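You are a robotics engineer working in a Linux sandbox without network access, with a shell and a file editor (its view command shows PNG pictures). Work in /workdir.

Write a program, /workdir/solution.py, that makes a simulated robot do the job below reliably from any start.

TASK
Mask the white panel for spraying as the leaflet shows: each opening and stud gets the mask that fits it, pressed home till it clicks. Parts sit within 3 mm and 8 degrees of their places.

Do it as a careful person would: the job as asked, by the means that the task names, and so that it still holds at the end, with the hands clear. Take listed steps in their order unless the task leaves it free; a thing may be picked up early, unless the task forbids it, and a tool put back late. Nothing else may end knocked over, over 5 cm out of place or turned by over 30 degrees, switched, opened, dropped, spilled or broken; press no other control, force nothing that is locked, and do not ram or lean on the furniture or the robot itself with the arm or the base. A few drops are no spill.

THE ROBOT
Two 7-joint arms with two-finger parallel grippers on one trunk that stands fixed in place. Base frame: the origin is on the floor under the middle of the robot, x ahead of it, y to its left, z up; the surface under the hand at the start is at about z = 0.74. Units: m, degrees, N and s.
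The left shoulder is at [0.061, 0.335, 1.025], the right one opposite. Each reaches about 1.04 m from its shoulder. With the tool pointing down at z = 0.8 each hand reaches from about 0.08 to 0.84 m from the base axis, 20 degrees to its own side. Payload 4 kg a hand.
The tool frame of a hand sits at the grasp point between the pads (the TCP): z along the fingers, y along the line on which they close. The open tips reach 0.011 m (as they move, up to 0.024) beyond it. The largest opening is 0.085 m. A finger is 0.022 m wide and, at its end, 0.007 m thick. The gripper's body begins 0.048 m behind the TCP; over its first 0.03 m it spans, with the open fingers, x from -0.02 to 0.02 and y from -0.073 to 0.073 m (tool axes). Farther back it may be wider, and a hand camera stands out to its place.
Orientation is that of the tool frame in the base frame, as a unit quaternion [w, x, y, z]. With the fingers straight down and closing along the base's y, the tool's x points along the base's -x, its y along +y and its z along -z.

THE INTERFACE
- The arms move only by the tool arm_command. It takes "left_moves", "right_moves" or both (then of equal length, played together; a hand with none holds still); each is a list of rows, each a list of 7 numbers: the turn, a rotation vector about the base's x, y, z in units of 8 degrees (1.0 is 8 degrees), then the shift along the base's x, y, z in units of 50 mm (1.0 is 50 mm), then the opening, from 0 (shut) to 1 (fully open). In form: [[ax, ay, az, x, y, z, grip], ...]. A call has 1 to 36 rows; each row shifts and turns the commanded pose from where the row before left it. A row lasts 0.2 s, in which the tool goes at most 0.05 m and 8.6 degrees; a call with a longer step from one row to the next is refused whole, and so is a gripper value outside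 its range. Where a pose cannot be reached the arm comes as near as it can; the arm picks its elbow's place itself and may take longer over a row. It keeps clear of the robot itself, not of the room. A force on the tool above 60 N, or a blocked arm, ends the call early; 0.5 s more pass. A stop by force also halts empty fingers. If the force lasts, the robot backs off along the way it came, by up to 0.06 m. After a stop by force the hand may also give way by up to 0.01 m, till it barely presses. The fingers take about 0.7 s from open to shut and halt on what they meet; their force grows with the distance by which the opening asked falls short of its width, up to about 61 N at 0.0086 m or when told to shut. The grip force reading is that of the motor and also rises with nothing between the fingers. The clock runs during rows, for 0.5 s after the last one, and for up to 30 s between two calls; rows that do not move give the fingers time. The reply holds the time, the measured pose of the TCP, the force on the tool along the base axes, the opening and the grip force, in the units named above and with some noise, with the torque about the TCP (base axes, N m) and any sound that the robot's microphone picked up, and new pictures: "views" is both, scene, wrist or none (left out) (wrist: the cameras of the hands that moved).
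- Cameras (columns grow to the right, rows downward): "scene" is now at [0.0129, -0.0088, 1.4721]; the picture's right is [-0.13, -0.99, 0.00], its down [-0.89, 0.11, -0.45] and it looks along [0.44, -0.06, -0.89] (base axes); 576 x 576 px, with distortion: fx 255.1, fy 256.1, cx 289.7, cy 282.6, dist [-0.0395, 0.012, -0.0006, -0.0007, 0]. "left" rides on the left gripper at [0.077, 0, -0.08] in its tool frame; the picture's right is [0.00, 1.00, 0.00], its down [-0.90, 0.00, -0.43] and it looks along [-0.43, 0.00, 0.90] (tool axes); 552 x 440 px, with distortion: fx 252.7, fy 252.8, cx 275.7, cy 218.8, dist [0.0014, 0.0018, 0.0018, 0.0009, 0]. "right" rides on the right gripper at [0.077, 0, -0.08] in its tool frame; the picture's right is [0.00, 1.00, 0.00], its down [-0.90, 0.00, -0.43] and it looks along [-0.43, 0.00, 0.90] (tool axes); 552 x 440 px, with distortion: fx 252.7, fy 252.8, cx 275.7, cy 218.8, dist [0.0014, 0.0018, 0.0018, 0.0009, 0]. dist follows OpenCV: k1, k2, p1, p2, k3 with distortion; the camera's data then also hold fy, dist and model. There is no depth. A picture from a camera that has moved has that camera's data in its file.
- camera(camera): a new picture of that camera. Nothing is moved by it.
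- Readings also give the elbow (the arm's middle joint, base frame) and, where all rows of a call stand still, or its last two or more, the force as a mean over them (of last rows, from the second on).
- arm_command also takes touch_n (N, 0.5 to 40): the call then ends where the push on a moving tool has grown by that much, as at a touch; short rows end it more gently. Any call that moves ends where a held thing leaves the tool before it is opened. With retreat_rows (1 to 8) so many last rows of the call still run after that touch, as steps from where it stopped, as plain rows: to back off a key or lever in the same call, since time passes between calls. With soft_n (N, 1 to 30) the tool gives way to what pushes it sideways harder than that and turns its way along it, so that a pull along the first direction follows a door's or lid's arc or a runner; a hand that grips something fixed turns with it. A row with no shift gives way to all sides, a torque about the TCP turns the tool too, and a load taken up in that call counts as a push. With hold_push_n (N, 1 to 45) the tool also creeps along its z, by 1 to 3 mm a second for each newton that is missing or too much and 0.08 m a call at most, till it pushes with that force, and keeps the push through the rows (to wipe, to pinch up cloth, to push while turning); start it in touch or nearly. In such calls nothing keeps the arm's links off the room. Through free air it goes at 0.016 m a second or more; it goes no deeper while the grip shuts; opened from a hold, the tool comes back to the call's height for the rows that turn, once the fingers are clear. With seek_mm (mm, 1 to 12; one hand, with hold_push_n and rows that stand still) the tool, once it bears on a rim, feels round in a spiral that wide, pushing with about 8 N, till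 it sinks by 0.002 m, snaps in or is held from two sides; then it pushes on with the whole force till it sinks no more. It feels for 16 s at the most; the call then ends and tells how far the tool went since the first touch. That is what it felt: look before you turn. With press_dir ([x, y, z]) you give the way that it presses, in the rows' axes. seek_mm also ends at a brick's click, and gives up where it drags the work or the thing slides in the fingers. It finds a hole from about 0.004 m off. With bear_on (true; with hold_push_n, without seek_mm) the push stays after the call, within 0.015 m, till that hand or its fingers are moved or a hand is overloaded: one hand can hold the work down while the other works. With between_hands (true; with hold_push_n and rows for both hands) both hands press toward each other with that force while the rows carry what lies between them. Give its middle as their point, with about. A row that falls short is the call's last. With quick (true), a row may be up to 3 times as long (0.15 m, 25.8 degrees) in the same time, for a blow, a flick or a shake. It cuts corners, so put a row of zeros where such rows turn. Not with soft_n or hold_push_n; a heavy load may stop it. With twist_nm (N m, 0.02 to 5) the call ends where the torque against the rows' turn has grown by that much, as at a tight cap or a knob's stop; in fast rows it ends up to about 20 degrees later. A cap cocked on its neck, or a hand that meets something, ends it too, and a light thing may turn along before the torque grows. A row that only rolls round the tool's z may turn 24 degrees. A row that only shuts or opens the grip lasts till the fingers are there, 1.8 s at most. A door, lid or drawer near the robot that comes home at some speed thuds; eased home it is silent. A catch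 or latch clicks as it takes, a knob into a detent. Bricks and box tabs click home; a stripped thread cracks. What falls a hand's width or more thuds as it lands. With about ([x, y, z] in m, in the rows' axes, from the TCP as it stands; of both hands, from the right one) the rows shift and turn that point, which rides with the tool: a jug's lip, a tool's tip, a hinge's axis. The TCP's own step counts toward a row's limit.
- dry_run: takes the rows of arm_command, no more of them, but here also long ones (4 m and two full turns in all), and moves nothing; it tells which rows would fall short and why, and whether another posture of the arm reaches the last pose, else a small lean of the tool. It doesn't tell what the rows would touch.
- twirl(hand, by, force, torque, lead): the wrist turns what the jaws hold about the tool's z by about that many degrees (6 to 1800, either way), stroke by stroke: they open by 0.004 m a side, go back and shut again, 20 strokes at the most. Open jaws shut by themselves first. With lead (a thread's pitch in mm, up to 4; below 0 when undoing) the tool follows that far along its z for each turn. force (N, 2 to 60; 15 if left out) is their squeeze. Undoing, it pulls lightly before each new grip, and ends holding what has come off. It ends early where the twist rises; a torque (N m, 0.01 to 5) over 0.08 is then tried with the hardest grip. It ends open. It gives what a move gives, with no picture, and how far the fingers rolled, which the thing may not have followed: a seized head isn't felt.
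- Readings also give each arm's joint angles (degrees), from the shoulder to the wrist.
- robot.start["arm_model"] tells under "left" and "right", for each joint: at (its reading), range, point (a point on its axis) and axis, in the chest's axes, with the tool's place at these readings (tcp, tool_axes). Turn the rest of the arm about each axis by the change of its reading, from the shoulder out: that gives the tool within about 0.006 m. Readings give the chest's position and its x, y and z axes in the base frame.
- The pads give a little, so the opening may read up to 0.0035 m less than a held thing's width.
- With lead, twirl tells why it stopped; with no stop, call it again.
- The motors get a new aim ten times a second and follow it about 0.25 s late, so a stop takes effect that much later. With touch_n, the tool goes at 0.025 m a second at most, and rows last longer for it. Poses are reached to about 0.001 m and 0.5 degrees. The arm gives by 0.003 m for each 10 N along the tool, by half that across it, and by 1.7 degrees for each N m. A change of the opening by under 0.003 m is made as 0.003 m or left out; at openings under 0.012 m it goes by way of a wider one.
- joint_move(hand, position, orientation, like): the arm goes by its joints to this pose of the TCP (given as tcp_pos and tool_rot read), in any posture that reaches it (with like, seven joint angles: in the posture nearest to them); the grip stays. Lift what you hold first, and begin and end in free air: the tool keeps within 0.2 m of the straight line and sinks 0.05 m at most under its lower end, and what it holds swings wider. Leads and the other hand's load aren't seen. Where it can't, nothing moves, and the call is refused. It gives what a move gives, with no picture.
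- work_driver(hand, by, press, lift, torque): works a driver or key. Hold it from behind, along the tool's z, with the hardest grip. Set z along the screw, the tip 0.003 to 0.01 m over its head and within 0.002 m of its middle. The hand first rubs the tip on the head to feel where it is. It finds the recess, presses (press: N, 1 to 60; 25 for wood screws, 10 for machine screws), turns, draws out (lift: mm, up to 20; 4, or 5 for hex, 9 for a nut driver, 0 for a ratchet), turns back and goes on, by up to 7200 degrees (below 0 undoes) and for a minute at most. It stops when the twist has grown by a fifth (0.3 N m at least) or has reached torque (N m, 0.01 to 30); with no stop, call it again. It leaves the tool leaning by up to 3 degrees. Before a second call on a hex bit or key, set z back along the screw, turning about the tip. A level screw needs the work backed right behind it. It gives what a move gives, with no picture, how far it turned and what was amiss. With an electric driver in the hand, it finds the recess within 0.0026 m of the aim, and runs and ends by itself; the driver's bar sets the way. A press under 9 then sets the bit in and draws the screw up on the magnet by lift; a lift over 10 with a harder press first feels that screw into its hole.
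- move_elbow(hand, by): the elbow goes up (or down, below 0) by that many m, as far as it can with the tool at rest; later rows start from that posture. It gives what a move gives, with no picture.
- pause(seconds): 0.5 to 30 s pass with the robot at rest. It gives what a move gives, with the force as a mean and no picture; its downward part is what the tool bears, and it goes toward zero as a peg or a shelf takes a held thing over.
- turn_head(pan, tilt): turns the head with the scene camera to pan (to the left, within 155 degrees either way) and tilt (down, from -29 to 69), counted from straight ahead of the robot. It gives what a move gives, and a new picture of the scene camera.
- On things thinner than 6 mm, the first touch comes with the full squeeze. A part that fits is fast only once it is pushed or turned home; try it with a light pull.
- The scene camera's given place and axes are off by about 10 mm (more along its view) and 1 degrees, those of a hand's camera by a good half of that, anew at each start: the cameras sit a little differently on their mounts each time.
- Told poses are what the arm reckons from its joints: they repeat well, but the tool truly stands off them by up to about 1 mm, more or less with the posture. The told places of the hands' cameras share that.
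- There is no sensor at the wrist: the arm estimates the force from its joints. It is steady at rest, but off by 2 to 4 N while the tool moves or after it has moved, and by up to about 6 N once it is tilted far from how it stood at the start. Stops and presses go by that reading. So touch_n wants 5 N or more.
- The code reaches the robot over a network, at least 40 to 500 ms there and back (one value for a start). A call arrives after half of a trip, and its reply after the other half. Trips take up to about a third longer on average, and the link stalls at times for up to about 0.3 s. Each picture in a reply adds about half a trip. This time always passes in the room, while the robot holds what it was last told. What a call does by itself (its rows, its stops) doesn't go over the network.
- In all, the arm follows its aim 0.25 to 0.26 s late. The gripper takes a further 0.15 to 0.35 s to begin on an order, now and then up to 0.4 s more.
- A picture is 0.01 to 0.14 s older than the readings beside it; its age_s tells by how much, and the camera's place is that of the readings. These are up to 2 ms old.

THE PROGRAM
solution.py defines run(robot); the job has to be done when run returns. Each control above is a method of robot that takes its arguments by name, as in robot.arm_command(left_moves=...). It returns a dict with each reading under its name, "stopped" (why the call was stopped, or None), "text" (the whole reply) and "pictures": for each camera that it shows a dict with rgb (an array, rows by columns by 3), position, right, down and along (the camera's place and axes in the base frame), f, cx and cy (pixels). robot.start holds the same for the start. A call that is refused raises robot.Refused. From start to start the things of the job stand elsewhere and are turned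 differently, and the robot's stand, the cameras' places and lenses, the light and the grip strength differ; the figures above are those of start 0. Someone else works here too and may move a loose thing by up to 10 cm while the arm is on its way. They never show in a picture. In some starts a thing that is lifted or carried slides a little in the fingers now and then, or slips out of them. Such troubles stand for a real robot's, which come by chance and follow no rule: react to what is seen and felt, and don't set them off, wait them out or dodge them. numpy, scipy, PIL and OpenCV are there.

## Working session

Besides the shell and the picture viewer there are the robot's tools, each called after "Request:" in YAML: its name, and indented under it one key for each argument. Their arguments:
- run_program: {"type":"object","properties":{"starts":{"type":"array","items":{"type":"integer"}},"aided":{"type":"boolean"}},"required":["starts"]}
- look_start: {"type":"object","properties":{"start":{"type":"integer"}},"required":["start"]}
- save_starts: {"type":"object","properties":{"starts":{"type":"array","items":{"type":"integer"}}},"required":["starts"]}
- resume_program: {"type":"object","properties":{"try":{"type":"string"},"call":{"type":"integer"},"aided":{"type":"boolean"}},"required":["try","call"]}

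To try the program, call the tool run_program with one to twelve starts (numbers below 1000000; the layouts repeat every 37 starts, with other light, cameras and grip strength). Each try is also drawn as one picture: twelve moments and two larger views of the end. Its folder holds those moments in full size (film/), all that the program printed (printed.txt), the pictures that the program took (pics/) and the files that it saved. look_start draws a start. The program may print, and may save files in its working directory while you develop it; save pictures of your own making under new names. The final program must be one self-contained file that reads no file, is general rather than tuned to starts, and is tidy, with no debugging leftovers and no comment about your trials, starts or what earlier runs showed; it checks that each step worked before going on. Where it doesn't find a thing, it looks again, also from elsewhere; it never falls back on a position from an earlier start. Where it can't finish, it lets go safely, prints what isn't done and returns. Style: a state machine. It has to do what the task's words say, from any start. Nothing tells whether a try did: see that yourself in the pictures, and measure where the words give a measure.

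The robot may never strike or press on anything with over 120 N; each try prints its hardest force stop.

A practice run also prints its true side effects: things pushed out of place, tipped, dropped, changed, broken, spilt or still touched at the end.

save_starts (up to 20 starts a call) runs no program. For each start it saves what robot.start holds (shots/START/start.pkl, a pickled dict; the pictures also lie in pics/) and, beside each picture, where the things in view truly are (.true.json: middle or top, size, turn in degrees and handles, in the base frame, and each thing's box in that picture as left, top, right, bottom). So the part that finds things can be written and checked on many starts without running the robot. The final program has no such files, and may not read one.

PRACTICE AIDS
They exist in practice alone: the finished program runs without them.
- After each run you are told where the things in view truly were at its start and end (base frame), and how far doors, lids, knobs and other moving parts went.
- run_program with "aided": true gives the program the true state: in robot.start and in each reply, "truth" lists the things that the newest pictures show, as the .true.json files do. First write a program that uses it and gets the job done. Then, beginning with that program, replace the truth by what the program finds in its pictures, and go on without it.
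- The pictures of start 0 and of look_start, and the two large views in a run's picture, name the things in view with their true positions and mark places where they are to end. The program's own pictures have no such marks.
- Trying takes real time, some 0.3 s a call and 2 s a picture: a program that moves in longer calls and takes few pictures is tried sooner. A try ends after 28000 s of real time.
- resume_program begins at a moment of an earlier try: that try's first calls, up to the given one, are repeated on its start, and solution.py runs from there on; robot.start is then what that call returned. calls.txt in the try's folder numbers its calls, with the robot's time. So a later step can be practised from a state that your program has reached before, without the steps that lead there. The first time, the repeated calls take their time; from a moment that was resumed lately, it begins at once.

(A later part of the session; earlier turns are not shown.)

```bash
cd /workdir && wc -l src/* && cat src/j_job.py
```

```text
   140 src/a_geometry.py
   185 src/b_arms.py
    96 src/c_camera.py
   185 src/d_panel.py
   101 src/e_masks.py
   259 src/f_fit.py
   237 src/g_bench.py
   243 src/h_rig.py
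   397 src/i_plan.py
   432 src/j_job.py
  2275 total


# ---------------------------------------------------------------- the job

# Looks at the bench: the target (x, y) and the eye (x, y, z) from the panel's foot, and the hand's yaw.
# They are given for the left hand and mirrored for the right one.
OVERVIEW = ((-0.05, 0.17), (-0.21, 0.17, 0.39), 5)
OVER_PANEL = ((0.024, -0.013), (-0.07, 0.04, 0.21), 45)
ROUND_TRIP = (((-0.1, 0.17), (-0.14, 0.2, 0.31), 10), ((0.14, 0.27), (0, 0.27, 0.36), 20),
              ((0.02, 0.18), (0.03, 0.28, 0.31), 90), ((-0.04, 0.15), (0.03, 0.2, 0.31), 160), OVER_PANEL)
CLOSER_LOOKS = (((-0.1, 0.38), (-0.15, 0.33, 0.26), 30), ((0.17, 0.37), (0.07, 0.36, 0.28), 60),
                ((0.09, 0.07), (0.08, 0.17, 0.25), 90), ((0.09, 0.03), (0.04, 0.06, 0.25), 30),
                ((-0.13, 0.05), (-0.17, 0.09, 0.22), 20))
PATIENCE = 20


class State(Enum):
    LOCATE = auto()
    SURVEY = auto()
    CHOOSE = auto()
    SHOVE = auto()
    PICK = auto()
    DISPATCH = auto()
    HAND_OVER = auto()
    SEAT = auto()
    PRESS = auto()
    SET_DOWN = auto()
    RECOVER = auto()
    INSPECT = auto()
    GIVE_UP = auto()
    FINISH = auto()
    DONE = auto()


class Job:
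    """The state machine. Each state is a method that returns the next state."""

    def __init__(self, robot):
        self.bench = Bench()
        self.rig = Rig(robot, self.bench)
        self.troubles = (Setback, robot.Refused, ValueError, cv2.error)
        self.planner = self.chosen = self.unpressed = None
        self.only_to_move = self.calibrated = False
        self.failures, self.watched_from = [], []
        self.detours = self.tries_in_hand = self.vain_presses = 0

    def run(self):
        state = State.LOCATE
        while state is not State.DONE:
            try:
                state = getattr(self, state.name.lower())()
            except self.troubles as trouble:
                print('%s: %s' % (state.name.lower().replace('_', ' '), trouble))
                self.detours += 1
                state = {State.GIVE_UP: State.FINISH, State.FINISH: State.DONE}.get(state, State.RECOVER)
            if self.detours > PATIENCE and state not in (State.FINISH, State.DONE):
                state = State.GIVE_UP
        for kind in KINDS:
            if self.bench.free_places(kind):
                print('not done: %d x %s' % (len(self.bench.free_places(kind)), kind.name))

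    @property
    def carrier(self):
        return next((hand for hand in self.rig.hands if hand.load is not None), None)

    @property
    def next_kind(self):
        return next((kind for kind in KINDS if self.bench.free_places(kind)), None)

    # -- looking

    def tour(self, stations):
        """Views from the stations by both hands, in turn over the panel, and from a little aside after a setback."""
        rig, bench, views = self.rig, self.bench, []
        aside = 0.02 * min(self.detours, 1) * turn(Z, 137 * self.detours) @ X
        for (tx, ty), (x, y, z), yaw in stations:
            for lookers in [rig.hands] if y > 0.15 else [[hand] for hand in rig.hands]:
                goals = {hand: hand.park for hand in rig.hands}
                for hand in lookers:
                    hand.grip = FULL_OPENING
                    eye = bench.point(x, y * hand.side, z) + aside
                    goals[hand] = survey_pose(bench, hand, bench.point(tx, ty * hand.side), eye, yaw)
                rig.travel(goals)
                views += [rig.look(hand) for hand in lookers]
        return views

    def take_stock(self, views):
        """Finds the loose masks in the views; if any are missing, it takes closer looks round the bench."""
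        bench = self.bench
        for stations in ((), CLOSER_LOOKS):
            views = views + self.tour(stations)
            for view in views:
                bench.register(view)
                view.doubt = 0.8 * MM
            bench.set_up(bench.panel, bench.find_leaflet(views))
            bench.seated = {key: mask for key, mask in bench.seated.items() if self.in_place(views, mask)}
            bench.find_masks(views)
            if len(bench.loose) == sum(len(bench.free_places(kind)) for kind in KINDS):
                break

    def locate(self):
        """Finds the panel, calibrates the cameras on it, and takes stock of the masks."""
        rig, bench = self.rig, self.bench
        x, y = ((0.6, 0.17), (0.7, 0.3), (0.5, 0.3))[self.detours % 3]
        for hand in rig.hands:
            hand.grip = FULL_OPENING
        rig.travel({hand: sighting_pose(np.array([x, y * hand.side, TABLE_Z]), (-0.42, 0, 1), 0.42,
                                        turn(Z, 5 * hand.side) @ -X) for hand in rig.hands})
        views = [rig.look(hand) for hand in rig.hands]
        score, panel = max(map(spot_panel, views), key=lambda found: found[0])
        if score < 0.55:
            raise Setback('the panel is not in sight')
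        bench.set_up(panel)
        views += self.tour(ROUND_TRIP)
        panel, useful = calibrate(views, panel, rig.hands)
        if any(sum(view.hand is hand for view in useful) < 2 for hand in rig.hands):
            raise Setback('too few pictures show the panel')
        balance(useful, panel)
        bench.set_up(panel)
        self.calibrated = True
        self.take_stock(views)
        return State.CHOOSE

    def survey(self):
        self.take_stock(self.tour((OVERVIEW,) + ROUND_TRIP))
        return State.CHOOSE

    def measure_load(self, hand, views, sideways):
        """Finds how the mask sits between the fingers; returns its pose as the views show it, and the sightings.

        It may have slid or swung on the pads, but along the closing line it is good to sideways.
        """
        load, kind = hand.load, as_held(hand.load, hand.opening)
        guess = Mask(kind, hand.pose @ load.pose)
        sightings = self.bench.sightings(views, kind, guess.middle, kind.radius + 12 * MM)
        pivot = pose(p=Z * (tip_depth(hand.opening) - 6 * MM))
        best, enough = Mask(kind, guess.pose, 0), len(sightings) >= (2 if self.tries_in_hand < 3 else 1)
        swings = ((0, 0, 8), (0, 6, 8), (20, 0, 8), (-20, 0, 8), (40, 3, 8), (-40, 3, 8))
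        for pitch, slide, doubt in ((0, 0, 2),) + swings:
            if enough and best.score < (0.9 if (pitch, slide) == (0, 0) else 0.78):
                start = hand.pose @ pivot @ pose(turn(Y, pitch), Z * slide * MM) @ inverse(pivot) @ load.pose
                weights = spread(hand.pose[:3, :3], (5 * MM, sideways, 5 * MM), (1, doubt, 1))
                fit = align(kind, start, sightings, None, weights)
                if fit.score > best.score + 0.015 + angle(fit.axis, guess.axis) / 500:
                    best = fit
        if best.score < 0.6:
            raise Setback("the %s doesn't show between the fingers" % kind.name)
        load.pose = kind.squared(inverse(hand.pose) @ best.pose, Y)
        return Mask(kind, hand.pose @ load.pose, best.score), sightings

    def in_place(self, views, mask):
        """Whether the views show a mask where it is thought to sit."""
        sightings = self.bench.sightings(views, mask.kind, mask.middle, mask.kind.radius + 8 * MM, mask)
        if not sightings:
            return False
        seen = align(mask.kind, mask.pose, sightings, None, spread(np.eye(3), (MM, MM, 4 * MM), 2))
        offset = (seen.pose - mask.pose)[:3, 3]
        return seen.score > 0.5 and norm(offset[:2]) < 3 * MM and offset[2] < 3 * MM

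    # -- getting a mask

    def choose(self):
        """Decides which mask comes next and how to take it up."""
        kind, bench = self.next_kind, self.bench
        if kind is None:
            return State.INSPECT
        masks = [mask for mask in bench.loose if mask.kind is kind]
        if not masks:
            raise Setback('no %s in sight' % kind.name)
        for mask, index in itertools.product(masks, bench.free_places(kind)):
            offset = mask.middle - carry(bench.place(kind, index), kind.middle)
            if norm(offset[:2]) < 4 * MM and offset[2] < 9 * MM and abs(mask.axis[2]) > 0.98 and self.vain_presses < 2:
                self.unpressed = (mask, index)
                return State.PRESS
        neighbours = [other for other in bench.loose
                      if any(0 < norm(other.middle - mask.middle) < 0.06 for mask in masks)]
        self.planner = planner = Planner(self.rig, kind)
        to_shove = [] if isinstance(self.chosen, Shove) else masks
        direct = planner.pick(masks, self.failures)
        self.only_to_move = direct is None
        self.chosen = (direct or planner.shove(to_shove) or planner.pick(masks, self.failures, True)
                       or planner.pick(neighbours, self.failures, True))
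        if self.chosen is None:
            raise Setback('no room for the fingers round the %s' % kind.name)
        return State.SHOVE if isinstance(self.chosen, Shove) else State.PICK

    def look_closely(self, hand, mask):
        """Finds a lying mask anew with the hand that stands over it; returns the view, and the mask as it was."""
        bench, kind, before = self.bench, mask.kind, Mask(mask.kind, mask.pose)
        view = self.rig.look(hand)
        bench.register(view)
        view.doubt = 0.2 * MM
        sightings = bench.sightings([view], kind, mask.middle, kind.radius + 12 * MM, mask)
        tilt = 0.1 if mask.flat else 3
        seen = sightings and align(kind, mask.pose, sightings, bench.floor, spread(np.eye(3), 4 * MM, (tilt, tilt, 15)))
        if not seen or seen.score < 0.7:
            raise Setback('the %s is not where it was' % kind.name)
        mask.pose = seen.pose
        mask.hollow += hollowness(mask, sightings) if kind is CAP else 0
        return view, before

    def shove(self):
        """Sets the shut fingers down behind a mask in the trough, shoves it along, and looks where it has got to."""
        rig = self.rig
        _, hand, mask, start, end = self.chosen
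        idle = rig.other(hand)
        self.detours += 1
        hand.grip = 0
        rig.travel({hand: backed(start, STANDOFF), idle: idle.park})
        view, before = self.look_closely(hand, mask)
        if norm(mask.middle - before.middle) > 4 * MM:
            return State.CHOOSE
        for back in (20 * MM, 0):
            rig.settle(hand, backed(view.as_told(start), back))
        rig.push(hand, SKIMMING_PUSH)
        rig.glide(hand, end @ inverse(start) @ hand.pose, 2 * MM, hold_push_n=SKIMMING_PUSH, press_dir=[0, 0, -1])
        rig.glide(hand, shifted(hand.pose, 30 * MM * Z), 8 * MM)
        return State.SURVEY

    def pick(self):
        """Checks from close by that the mask lies where it did, takes it and lifts it."""
        rig, bench = self.rig, self.bench
        _, hand, mask, grip, tool, opening = self.chosen
        kind, idle = mask.kind, rig.other(hand)
        self.failures.append(self.chosen)
        hand.grip = opening
        rig.travel({hand: backed(tool, STANDOFF), idle: idle.park})
        view, before = self.look_closely(hand, mask)
        shift, tools = mask.middle - before.middle, [mask.pose @ inverse(before.pose) @ tool]
        if gap(mask.pose, before.pose)[1] < 4:
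            tools.append(shifted(tool, shift))
        options = [(*self.planner.opening_for(mask, grip, T), T) for T in tools]
        tightness, opening, tool = min(options, key=lambda option: option[0])
        wrong_end = mask.hollow < 0
        if wrong_end:
            mask.turn_over()
        if wrong_end and not self.only_to_move or norm(shift) > 6 * MM or np.isinf(tightness + hand.strain(tool)):
            self.failures.pop()
            self.detours += 1
            return State.CHOOSE
        hand.grip = opening
        rig.feel_in(hand, backed(view.as_told(tool), -grip.sink))
        rig.set_grip(hand, grip.width - 2 * MM if grip.sink else carrying_grip(kind))
        least = 0 if self.only_to_move else grip.width - 10 * MM
        if not hand.grips_something() or not least <= hand.opening < grip.passage + 3 * MM:
            rig.set_grip(hand, opening)
            raise Setback('the fingers missed the %s' % kind.name)
        if self.only_to_move and kind is not CAP and not grip.sink:
            # The full squeeze can shoot a mask out of a shallow pinch.
            rig.set_grip(hand, hand.opening - 3 * MM)
        bench.loose.remove(mask)
        mask.pose = kind.squared(inverse(hand.pose) @ view.as_told(mask.pose), Y)
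        hand.load, self.watched_from, self.tries_in_hand, self.vain_presses = mask, [], 0, 0
        if not rig.glide(hand, shifted(hand.pose, 25 * MM * Z), 8 * MM) or not hand.grips_something():
            raise Setback('the %s slipped as it was lifted' % kind.name)
        self.failures.pop()
        return State.DISPATCH

    def dispatch(self):
        """Sends the held mask to its place, to the other hand, or to a better spot on the table."""
        hand = self.carrier
        self.tries_in_hand += 1
        if not self.only_to_move and self.tries_in_hand <= 4:
            if self.planner.seating(hand, hand.load.pose):
                return State.SEAT
            if self.planner.meeting(hand, hand.load.pose, hand.opening):
                return State.HAND_OVER
        return State.SET_DOWN

    def hand_over(self):
        """The other hand takes the mask by its handle."""
        rig, giver = self.rig, self.carrier
        taker, mask, kind = rig.other(giver), giver.load, giver.load.kind
        meeting = self.planner.meeting(giver, mask.pose, giver.opening)
        taker.grip = meeting.grip.passage + RELEASE
        rig.travel({giver: meeting.place @ inverse(mask.pose), taker: backed(meeting.place @ meeting.tool, STANDOFF)})
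        views = [rig.look(giver), rig.look(taker)]
        views[0].doubt, views[1].doubt = 0.6 * MM, 1.8 * MM
        seen, sightings = self.measure_load(giver, views, 0.1 * MM)
        views[0].doubt, views[1].doubt = 1.5 * MM, 0.2 * MM
        seen = align(seen.kind, seen.pose, sightings, None, spread(np.eye(3), 2 * MM, 0.1), (2, 1, 0.5))
        goal = seen.pose @ meeting.tool
        shift, degrees = gap(backed(goal, STANDOFF), taker.pose)
        if (shift > 0.025 or degrees > 15 or np.isinf(taker.strain(goal))
                or not self.planner.fit_together(mask.pose @ meeting.tool, giver.opening, meeting.grip, 1.2 * MM)):
            return State.DISPATCH
        rig.feel_in(taker, goal)
        rig.set_grip(taker, carrying_grip(kind))
        misfit = abs(taker.opening + MM - meeting.grip.width)
        if not taker.grips_something() or misfit > (5 if kind is CAP else 3.5) * MM:
            rig.let_go(taker, -STANDOFF * taker.pose[:3, 2])
            raise Setback('the second hand missed the %s' % kind.name)
        mask.pose = kind.squared(inverse(taker.pose) @ seen.pose, Y)
        taker.load, self.tries_in_hand = mask, 0
        rig.let_go(giver, -STANDOFF * giver.pose[:3, 2])
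        if not taker.grips_something():
            raise Setback('the %s slipped between the hands' % kind.name)
        return State.DISPATCH

    def set_down(self):
        """Puts the held mask on a bare spot, from where it can be taken up in a better way.

        An oblong mask can topple in many ways, so the bench is looked over again.
        """
        rig, hand = self.rig, self.carrier
        mask, idle = hand.load, rig.other(hand)
        self.detours += 1
        tool = resting_place(self.bench, hand)
        if tool is None:
            raise Setback('no bare spot for the %s' % mask.kind.name)
        rig.travel({hand: shifted(tool, 20 * MM * Z), idle: idle.park})
        rig.glide(hand, tool, 4 * MM, touch_n=6)
        held = hand.pose @ mask.pose
        R = mask.kind.laid_flat(held[:3, :3])
        lying = pose(R, carry(held, mask.kind.middle) - R @ mask.kind.middle)
        rig.let_go(hand, 40 * MM * Z)
        mask.pose, mask.flat = shifted(lying, -Z * resting(mask.kind, lying, self.bench.floor)[0]), True
        self.bench.loose.append(mask)
        return State.CHOOSE if mask.kind.round else State.SURVEY

    # -- putting it in

    def seat(self):
        """Lines the mask up over its place by both cameras and presses it home."""
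        rig, bench, hand = self.rig, self.bench, self.carrier
        watcher, mask, kind = rig.other(hand), hand.load, hand.load.kind
        _, index, place = self.planner.seating(hand, mask.pose)
        hover = shifted(place, Z * (HOVER - kind.foot))
        hand.grip, watcher.grip = carrying_grip(kind), FULL_OPENING
        tool = hover @ inverse(mask.pose)
        watching = self.planner.watching_pose(hand, tool, hover[:3, 3], self.watched_from)
        if watching is None:
            raise Setback('no place from which to watch')
        rig.travel({hand: tool, watcher: watching})
        views = [rig.look(hand), rig.look(watcher)]
        self.watched_from.append(views[1].eye)
        for view in views:
            view.doubt = (0.3 if bench.register(view, [Mask(kind, hover)]) > 25 else 1.2) * MM
        seen, _ = self.measure_load(hand, views, MM)
        if norm(seen.pose[:3, 3] - hover[:3, 3]) > 6 * MM or angle(seen.axis, Z) > 8:
            self.watched_from.pop()
            return State.DISPATCH
        home = place @ inverse(mask.pose)
        depth = STUD.top if kind is CAP else -kind.foot
        rig.settle(hand, shifted(home, Z * (depth + 18 * MM)))
        rig.settle(hand, shifted(home, Z * (depth + 2.5 * MM)))
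        clicked, entered = rig.press_down(hand, home, depth - 3.5 * MM, dab=kind is CAP)
        if not hand.grips_something():
            raise Setback('the %s slipped at its place' % kind.name)
        if not entered:
            rig.glide(hand, shifted(hand.pose, 20 * MM * Z), 8 * MM)
            if kind is CAP:
                mask.hollow = min(mask.hollow, 1.5) - 1
                if mask.hollow < 0:
                    mask.turn_over()
            raise Setback("the %s didn't go in" % kind.name)
        rig.let_go(hand, 45 * MM * Z)
        mask.pose = shifted(place, Z * 2.5 * MM * (not clicked))
        view = rig.look(watcher)
        view.local, view.doubt = views[1].local, 0.3 * MM
        if not self.in_place([view], mask):
            raise Setback("the %s doesn't show at its place" % kind.name)
        if clicked:
            bench.seated[kind, index] = mask
            self.failures, self.detours, self.vain_presses = [], 0, 0
        else:
            bench.loose.append(mask)
        return State.CHOOSE

    def press(self):
        """Presses a mask that stands in its place home with the shut fingers; one that is home already won't click."""
        rig, bench = self.rig, self.bench
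        mask, index = self.unpressed
        hand, home = pressing_pose(rig, mask, index)
        idle = rig.other(hand)
        hand.grip = 0
        rig.travel({hand: shifted(home, 30 * MM * Z), idle: idle.park})
        rig.settle(hand, shifted(home, 12 * MM * Z))
        clicked, _ = rig.press_down(hand, home, np.inf)
        is_home = clicked or -0.7 * MM < hand.pose[2, 3] - home[2, 3] < 1.2 * MM
        rig.glide(hand, shifted(hand.pose, 30 * MM * Z))
        self.vain_presses = 0 if is_home else self.vain_presses + 1
        if not is_home:
            raise Setback("the %s doesn't click home" % mask.kind.name)
        bench.loose.remove(mask)
        mask.pose = bench.place(mask.kind, index)
        bench.seated[mask.kind, index] = mask
        return State.CHOOSE

    # -- mishaps and the end

    def recover(self):
        """Gets the hands clear, then goes on with what is still held, or looks again."""
        rig = self.rig
        rig.play({hand: [] for hand in rig.hands})
        for hand in rig.hands:
            if not hand.grips_something():
                hand.load = None
        rig.part()
        rig.travel({hand: shifted(hand.pose, Z * max(0, -self.bench.headroom(carry(hand.pose, hand.skin()))))
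                    for hand in rig.hands})
        return State.DISPATCH if self.carrier else State.SURVEY if self.calibrated else State.LOCATE

    def inspect(self):
        """Looks the panel over, from more sides if in doubt; a mask that isn't at its place is dealt with again."""
        views = []
        for stations in ([OVER_PANEL], ROUND_TRIP):
            for view in self.tour(stations):
                self.bench.register(view)
                view.doubt = 0.5 * MM
                views.append(view)
            if all(self.in_place(views, mask) for mask in self.bench.seated.values()):
                return State.FINISH
        raise Setback('a mask is not at its place')

    def give_up(self):
        if self.carrier:
            self.set_down()
        return State.FINISH

    def finish(self):
        if self.carrier:
            hand = self.carrier
            self.rig.glide(hand, pose(hand.pose[:3, :3], self.bench.point(-0.15, 0.1 * hand.side, 0.15)))
            self.rig.glide(hand, shifted(hand.pose, -0.15 * Z), 5 * MM, touch_n=6)
            self.rig.let_go(hand, 0.1 * Z)
        self.rig.travel({hand: hand.park for hand in self.rig.hands})
        return State.DONE


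def run(robot):
    Job(robot).run()
```

```bash
cd /workdir && cat src/h_rig.py src/b_arms.py
```

```text
# ---------------------------------------------------------------- commanding the arms

RELEASE = 8 * MM
SKIMMING_PUSH, FEELING_PUSH, PUSHES, DABS = 5, 8, (22, 34, 45), 12


class Setback(Exception):
    """A step didn't work; the job goes on by recovering from it."""


class Rig:
    """Both arms behind the robot's interface: plays tracks of poses and finds safe routes."""

    def __init__(self, robot, bench):
        self.robot, self.bench = robot, bench
        self.hands = (Hand('left', robot.start), Hand('right', robot.start))
        self.clicked, self.stopped = False, None

    def other(self, hand):
        return self.hands[hand is self.hands[0]]

    def look(self, hand):
        return View(self.robot.camera(camera=hand.name)['pictures'][hand.name], hand, self.hands)

    def play(self, tracks, **options):
        """Moves hands along their tracks and lets them come to rest."""
        rows = {hand: self.rows(hand, track) for hand, track in tracks.items()}
        length = max(map(len, rows.values())) + 2
        for first in range(0, length, 36):
            moves = {hand.name + '_moves': [(own[i] if i < len(own) else [0.0] * 6) + [hand.grip / FULL_OPENING]
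                                            for i in range(first, min(first + 36, length))]
                     for hand, own in rows.items()}
            self.read(self.robot.arm_command(**moves, **options))
            if self.stopped or any(hand.stuck for hand in self.hands):
                return

    def read(self, reply):
        for hand in self.hands:
            hand.read(reply)
            hand.stuck = hand.name + ' hand out of reach' in reply['text']
        sounds = ' '.join(text for text in reply['text'].splitlines() if text.startswith('heard'))
        self.clicked |= 'snap' in sounds or 'click' in sounds
        self.stopped = reply['stopped']

    @staticmethod
    def rows(hand, track):
        steps = [hand.pose]
        for T in track:
            steps += line(steps[-1], T, 0.049)
        return [(np.degrees(rotvec(B[:3, :3] @ A[:3, :3].T)) / 8).tolist() + ((B - A)[:3, 3] / 0.05).tolist()
                for A, B in zip(steps, steps[1:])]

    def set_grip(self, hand, opening):
        hand.grip = float(min(opening, FULL_OPENING))
        self.play({hand: []})

    def glide(self, hand, goal, stride=0.02, **options):
        """Goes straight to the goal; False if the move was stopped."""
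        self.play({hand: line(hand.pose, goal, stride)}, **options)
        return not self.stopped

    def settle(self, hand, goal):
        """Goes straight to the goal and takes out what the arm falls short by."""
        for _ in range(3):
            if not self.glide(hand, goal):
                raise Setback(self.stopped)
            distance, degrees = gap(hand.pose, goal)
            if distance < 0.35 * MM and degrees < 0.5:
                break

    def feel_in(self, hand, goal):
        """Slides the open fingers round something; backs out again if they meet anything on the way."""
        self.settle(hand, backed(goal, 35 * MM))
        if not self.glide(hand, goal, 5 * MM, touch_n=7):
            if gap(hand.pose, goal)[0] > 2.5 * MM:
                self.glide(hand, backed(hand.pose, 40 * MM))
                raise Setback('the fingers met something on their way in')
            self.glide(hand, backed(hand.pose, 4 * MM))

    def let_go(self, hand, way_out):
        self.set_grip(hand, hand.opening + RELEASE + MM)
        hand.load = None
        self.glide(hand, shifted(hand.pose, way_out))

    def push(self, hand, force, way=-Z, **options):
        self.play({hand: [hand.pose] * 7}, hold_push_n=force, press_dir=way.tolist(), **options)

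    def dab_round(self, hand, home, rim):
        """Tries the likeliest spots round a tool pose, away from those that missed, till the tool sinks below rim."""
        def bell(centre, width):
            return np.exp(-((spots - centre)[:, :2] ** 2).sum(1) / (2 * width ** 2))

        spots = level_grid(*[np.linspace(-3, 3, 25) * MM] * 2, 0).reshape(-1, 3)
        odds, aim = bell(0, 1.5 * MM), 0
        for _ in range(DABS):
            miss = (hand.pose - home)[:3, 3]
            if miss[2] <= rim or self.clicked:
                return
            odds *= (1 - 0.8 * bell(miss, 0.8 * MM)) * (1 - 0.5 * bell(aim, 0.6 * MM))
            aim = spots[odds.argmax()]
            self.glide(hand, shifted(hand.pose, 3 * MM * Z))
            self.settle(hand, shifted(home, aim + Z * (rim + 6 * MM)))
            self.push(hand, FEELING_PUSH)

    def press_down(self, hand, home, rim, dab=False):
        """Presses towards a tool pose, ever harder until a click, then eases off.

        While the tool is more than rim above that pose, it only feels round for the way in: by sliding, or by dabs.
        Returns whether it clicked, and whether it found the way in.
        """
        def entered():
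            offset = (hand.pose - home)[:3, 3]
            return offset[2] <= rim and norm(offset[:2]) < 6 * MM

        def under_way():
            return not self.clicked and entered() and hand.pose[2, 3] > home[2, 3] - 6 * MM

        # An arm that bears down gives way outwards, so it is sent a little inwards.
        way = unit(0.2 * unit((hand.shoulder - home[:3, 3]) * (1, 1, 0)) - Z)
        self.clicked = False
        self.push(hand, FEELING_PUSH)
        if dab:
            self.dab_round(hand, home, rim)
        elif not self.clicked and not entered():
            self.push(hand, FEELING_PUSH, seek_mm=4)
        if under_way() and hand.grip > 0:
            self.set_grip(hand, 0)
        for force in PUSHES:
            if under_way():
                self.push(hand, force, way)
        if under_way():
            self.glide(hand, shifted(hand.pose, 2.5 * MM * way))
        outcome = self.clicked, self.clicked or entered()
        self.push(hand, 3, way)
        return outcome

    @staticmethod
    def apart(hand, A, other, B):
        """The room between two hands with their tools at A and B."""
        if other.load is not None:
            hand, A, other, B = other, B, hand, A
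        return box_distance(carry(inverse(B) @ A, hand.skin()), hand_boxes(max(other.grip, other.opening)))

    def part(self):
        """Gently draws one hand away if the two have come too near each other to find a route."""
        def room(hand, T):
            return min(10 * MM, self.apart(hand, T, self.other(hand), self.other(hand).pose))

        if any(room(hand, hand.pose) < 4 * MM for hand in self.hands):
            moves = [(hand, shifted(hand.pose, 0.04 * way))
                     for hand in self.hands for way in (-hand.pose[:3, 2], Z, hand.side * Y)]
            self.glide(*max(moves, key=lambda move: room(*move)), touch_n=10)

    def routes(self, hand, goal):
        """Tracks to the goal, the most direct first; near the bench they only go straight up and down."""
        skin = hand.skin()
        start, end = (shifted(T, Z * max(0, -self.bench.headroom(carry(T, skin)))) for T in (hand.pose, goal))
        rise = line(hand.pose, start, 0.025) if start[2, 3] > hand.pose[2, 3] else []
        descent = line(end, goal, 0.025) if end[2, 3] > goal[2, 3] else []
        lifts = (0, 0.025, 0.05, 0.09, 0.15, 0.22)
        for aside, lifts in ((0, (None,) + lifts), (0.14 * hand.side * Y, lifts), (-0.12 * X, lifts), (0, lifts[4:])):
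            for lift in lifts:
                height = max(start[2, 3], end[2, 3]) + (lift or 0)
                a, b = (T if lift is None else shifted(T, Z * (height - T[2, 3])) for T in (start, end))
                track = self.track_through(hand, [start, a, shifted(a, aside), shifted(b, aside), b, end])
                halves = [(A + B) / 2 for A, B in zip([start] + track, track)]
                if track and all(self.bench.headroom(carry(T, skin)) > -3 * MM for T in track + halves):
                    yield rise + track + descent
                    break

    @staticmethod
    def track_through(hand, stops):
        """A track through six stops that turns the way round which the wrist can follow; empty if there is none."""
        for winding in (0, 1, -1):
            track = [hand.pulled_in(T) for i, (A, B) in enumerate(zip(stops, stops[1:]))
                     if i == 2 or not np.allclose(A, B) for T in blend(A, B, winding * (i == 2))]
            rolls = np.array([hand.joints] + [hand.posture(T) for T in track])[:, [4, 6]].sum(1)
            if abs(rolls[0] + ((np.diff(rolls) + 180) % 360 - 180).sum() - rolls[-1]) < 90:
                least = np.minimum(hand.leeway(stops[0]) - 2, (0,) * 7 + (9,))
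                return track if all((hand.leeway(T) > least).all() for T in track) else []
        return []

    def clear_together(self, tracks):
        """Whether the hands keep apart when these tracks are played at once."""
        a, b = self.hands
        tracks = [[hand.pose] + tracks.get(hand, []) for hand in self.hands]
        least = min(0.035, *(0.8 * self.apart(a, tracks[0][i], b, tracks[1][i]) for i in (0, -1)))
        for i in range(max(map(len, tracks))):
            A, B = (track[min(i, len(track) - 1)] for track in tracks)
            if self.apart(a, A, b, B) <= least:
                return False
        return True

    def timed(self, goals):
        """Tracks to the goals, played at once or one after the other, on which the hands keep apart."""
        for count in (1, 4):
            choices = [list(itertools.islice(self.routes(hand, goal), count)) for hand, goal in goals.items()]
            for choice in itertools.product(*choices):
                tracks = dict(zip(goals, choice))
                timings = [{**tracks, second: [second.pose] * int(share * len(tracks[first])) + tracks[second]}
                           for share in (0.5, 1) for first, second in itertools.permutations(tracks, 2)]
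                for timing in filter(self.clear_together, [tracks] + timings):
                    return timing
        return None

    def travel(self, goals):
        """Takes hands to their goals; if there is no direct way, then by way of their parks."""
        for detour in [{}] + [{hand: hand.park} for hand in sorted(goals, key=lambda hand: hand.load is not None)]:
            for hand in goals:
                self.lift_elbow(hand)
                if hand.contorted() or hand in detour and not any(self.routes(hand, hand.park)):
                    self.straighten(hand)
            aside = detour and self.timed(detour)
            if aside:
                self.play(aside)
            tracks = None if aside and self.stopped else self.timed(goals)
            if tracks:
                self.play(tracks)
            if (aside or tracks) and self.stopped:
                raise Setback(self.stopped)
            misses = np.array([gap(hand.pose, goal) for hand, goal in goals.items()])
            if tracks and (misses < (0.012, 6)).all():
                return
        raise Setback('no clear way for the arms')

    def lift_elbow(self, hand):
        if hand.shoulder[2] + hand.links(hand.pose)[0][2] - hand.elbow[2] > 0.04:
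            self.read(self.robot.move_elbow(hand=hand.name, by=0.4))

    def straighten(self, hand):
        """Takes a hand up into free air and gives its arm the usual posture back."""
        self.glide(hand, shifted(hand.pose, (-0.05, 0, max(0.02, 0.96 - hand.pose[2, 3]))), 0.04)
        self.glide(hand, shifted(hand.pose, (0.24, 0.09 * hand.side, 0.27) - hand.stretch(hand.pose)), 0.04)
        self.lift_elbow(hand)
        roll, _, twist = hand.joints[4:]
        self.play({hand: hand.bending((roll, 35, twist))})
        self.play({hand: hand.bending((0, 50, np.clip(roll + twist, -120, 120)))})
        x, y, z, w = Rotation.from_matrix(hand.park[:3, :3]).as_quat().tolist()
        with suppress(self.robot.Refused):
            self.read(self.robot.joint_move(hand=hand.name, position=hand.park[:3, 3].tolist(),
                                            orientation=[w, x, y, z], like=hand.posture(hand.park).tolist()))


# ---------------------------------------------------------------- grippers and arms

FULL_OPENING = 0.085
CAMERA_SEAT = np.array([0.077, 0, -0.08])
FINGERS_DOWN = np.diag([-1.0, 1.0, -1.0])
UPPER_ARM, FOREARM, WRIST_TO_TCP = 0.4207, 0.3144, 0.3095
LONGEST_REACH, SWIVEL = 0.722, np.radians(20)
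JOINT_LIMITS = np.array([175, 126, 175, 145, 175, 117, 175.0])
PAD_HALF_WIDTH = 11 * MM


def tip_depth(opening):
    """How far the finger tips reach beyond the TCP; they swing on a parallel linkage."""
    swung = 0.037 - (FULL_OPENING - opening) / 2
    return np.sqrt(0.0575 ** 2 - swung ** 2) - 0.033


def hand_boxes(opening):
    """The hand as boxes (low corner, high corner) in the tool frame, from the pads backwards."""
    y, tip = opening / 2 / MM, tip_depth(opening) / MM
    finger = [(-11, y, tip - 37.5, 11, y + 7, tip),
              (-8, y + 7, tip - 36, 8, y + 13.5, tip - 6),
              (-16, y, tip - 46, 16, y + 16, tip - 32),
              (-18, y, tip - 62, 18, max(y + 34, 48), tip - 42)]
    boxes = []
    for x0, y0, z0, x1, y1, z1 in finger:
        boxes += [(x0, y0, z0, x1, y1, z1), (x0, -y1, z0, x1, -y0, z1)]
    span = min(73, 65 + y / 4)
    boxes += [(-20, -span, -80, 20, span, -45), (-22, -44, -102, 22, 44, -80),
              (62, -21, -118, 101, 21, -82), (-56, -20, -128, -28, 20, -83),
              (-38, -38, -240, 38, 38, -100), (-48, -48, -350, 48, 48, -240)]
    return np.array(boxes).reshape(-1, 2, 3) * MM


def box_skin(box, spacing):
    """Points on the faces of a box."""
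    ticks = [np.linspace(lo, hi, int(np.ceil((hi - lo) / spacing)) + 1) for lo, hi in box.T]
    grid = np.stack(np.meshgrid(*ticks, indexing='ij'), -1).reshape(-1, 3)
    return grid[((grid == box[0]) | (grid == box[1])).any(1)]


@lru_cache(None)
def skins(opening_mm):
    spacings = [3.7, 3.7, 5.4, 5.4] + [12] * 2 + [18] * 6 + [30] * 2
    points = [box_skin(box, s * MM) for box, s in zip(hand_boxes(opening_mm * MM), spacings)]
    return np.vstack(points[:4]), np.vstack(points[4:])


def hand_skin(opening):
    """Points on the fingers, and points on the rest of the hand, in the tool frame."""
    return skins(round(min(opening, FULL_OPENING) / MM))


def finger_corners(opening):
    """The corners of the pads' and their brackets' ends, in the tool frame."""
    y, tip = opening / 2, tip_depth(min(opening, FULL_OPENING))
    ends = ((11 * MM, y, tip), (11 * MM, y + 7 * MM, tip), (8 * MM, y + 13.5 * MM, tip - 6 * MM), (0, y + 4 * MM, tip))
    return [(a * x, b * y, z) for x, y, z in ends for a in (1, -1) for b in (1, -1)]


def box_distance(points, boxes):
    """The least distance from any of the points to any of the boxes."""
    outside = np.maximum(np.maximum(boxes[:, 0] - points[:, None], points[:, None] - boxes[:, 1]), 0)
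    return float(np.sqrt((outside ** 2).sum(-1).min()))


def lean_and_yaw(R):
    """Splits a tool orientation into its lean (a rotation vector) and its turn about the vertical."""
    lean = swing(-Z, R[:, 2])
    camera_side = -(lean.T @ R)[:, 0]
    return rotvec(lean), float(np.arctan2(camera_side[1], camera_side[0]))


def blend(A, B, winding=0):
    """Tool poses from A (left out) to B in steps that one row can take."""
    (lean0, yaw0), (lean1, yaw1) = lean_and_yaw(A[:3, :3]), lean_and_yaw(B[:3, :3])
    yaw = (yaw1 - yaw0 + np.pi) % (2 * np.pi) - np.pi + 2 * np.pi * winding
    count = max(1, int(np.ceil(max(gap(A, B)[0] / 0.045, np.hypot(yaw, norm(lean1 - lean0)) / np.radians(8)))))
    return [pose(spin(lean0 + u * (lean1 - lean0)) @ spin(Z * (yaw0 + u * yaw)) @ FINGERS_DOWN,
                 A[:3, 3] + u * (B[:3, 3] - A[:3, 3])) for u in np.arange(1, count + 1) / count]


def line(A, B, stride):
    """Tool poses from A (left out) straight to B, at most stride m and one row's turn apart."""
    distance, degrees = gap(A, B)
    count = max(1, int(np.ceil(max(distance / stride, degrees / 8.4))))
    w = rotvec(B[:3, :3] @ A[:3, :3].T)
    return [pose(spin(u * w) @ A[:3, :3], A[:3, 3] + u * (B[:3, 3] - A[:3, 3]))
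            for u in np.arange(1, count + 1) / count]


class Hand:
    """One arm: its readings, what it was told, what it holds, and its kinematics."""

    def __init__(self, name, reply):
        self.name = name
        self.side = 1 if name == 'left' else -1
        self.shoulder = np.array([0.06, 0.33 * self.side, 1.0247])
        self.mount_error, self.white = np.eye(4), np.full(3, 210.0)
        self.load, self.stuck = None, False
        self.read(reply)
        self.grip = min(self.opening, FULL_OPENING)
        self.park = pose(turn(Z, 50 * self.side) @ FINGERS_DOWN, (0.40, 0.40 * self.side, 0.96))

    def read(self, reply):
        w, x, y, z = reply[self.name + '_tool_rot']
        self.pose = pose(Rotation.from_quat([x, y, z, w]).as_matrix(), reply[self.name + '_tcp_pos'])
        self.opening = reply[self.name + '_opening']
        self.squeeze = reply[self.name + '_grasp_force']
        self.joints = np.array(reply[self.name + '_joint angles'])
        self.elbow = np.array(reply[self.name + '_elbow'])

    def stretch(self, T):
        """From the shoulder to the wrist, with the tool at T."""
        return T[:3, 3] - WRIST_TO_TCP * T[:3, 2] - self.shoulder

    def pulled_in(self, T):
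        stretch = self.stretch(T)
        if norm(stretch) <= LONGEST_REACH:
            return T
        level = stretch * (1, 1, 0)
        return shifted(T, level * (np.sqrt(LONGEST_REACH ** 2 - stretch[2] ** 2) / norm(level) - 1))

    def links(self, T):
        """The upper arm and the forearm with the tool at T and the elbow a little out from its highest place."""
        stretch = self.stretch(T)
        length = np.clip(norm(stretch), 0.15, UPPER_ARM + FOREARM - 1e-4)
        along = unit(stretch)
        up = unit(Z - along[2] * along)
        out = self.side * np.array([-along[1], along[0], 0]) / np.hypot(*along[:2])
        foot = (UPPER_ARM ** 2 - FOREARM ** 2 + length ** 2) / (2 * length)
        upper = foot * along + np.sqrt(UPPER_ARM ** 2 - foot ** 2) * (np.cos(SWIVEL) * up + np.sin(SWIVEL) * out)
        return upper, length * along - upper

    def posture(self, T):
        """The usual joint angles with the tool at T."""
        frame, angles = np.eye(3), []
        for link in (*self.links(T), T[:3, 2]):
            x, y, z = frame.T @ link
            roll, bend = np.arctan2(y, x), np.arctan2(np.hypot(x, y), z)
            frame = frame @ spin(Z * roll) @ spin(Y * bend)
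            angles += [roll * self.side, bend]
        x, y, _ = frame.T @ -T[:3, 0]
        angles[0] *= -1
        return np.degrees(angles + [np.arctan2(y, x) * self.side])

    def bending(self, goal):
        """The track on which only the three wrist joints move, to these angles."""
        def wrist(angles):
            return pose(turn(Z, angles[0] * self.side) @ turn(Y, angles[1]) @ turn(Z, angles[2] * self.side + 180))

        start = self.joints[4:]
        forearm = backed(self.pose, WRIST_TO_TCP) @ inverse(wrist(start))
        return [backed(forearm @ wrist(angles), -WRIST_TO_TCP) for angles in np.linspace(start, goal, 21)[1:]]

    def contorted(self):
        """Whether the wrist or an idle shoulder has flipped, the wrist is wound round, or a joint is at its end."""
        flipped = self.joints[5] < 0 or self.joints[1] < -20 and self.load is None
        winding = (self.joints - self.posture(self.pose))[[4, 6]].sum()
        return flipped or abs(winding) > 180 or (abs(self.joints) > JOINT_LIMITS - 1).any()

    def leeway(self, T):
        """The degrees that each joint has left at T, and those that keep the wrist from flipping over."""
        joints = self.posture(T)
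        flip = joints[5] * (1 if abs(joints[4]) < 90 else abs(np.sin(np.radians(joints[4]))))
        return np.append(JOINT_LIMITS - abs(joints), flip)

    def strain(self, T):
        """0 for an easy pose, more near the arm's limits, infinite beyond them."""
        spare = LONGEST_REACH - norm(self.stretch(T))
        room = self.leeway(T) if spare >= 0 else np.zeros(8)
        if room.min() < 4 or room[6:].min() < 13:
            return np.inf
        return (np.maximum(0, 1 - room / 30) ** 2).sum() + max(0, 1 - spare / 0.03)

    def skin(self):
        """Points on the hand and on what it holds, in the tool frame."""
        fingers, body = hand_skin(max(self.grip, self.opening))
        held = [] if self.load is None else [carry(self.load.pose, self.load.kind.outline[::3])]
        return np.vstack([fingers[::5], body] + held)

    def grips_something(self):
        return self.opening > 4 * MM and self.squeeze > 1.5
```

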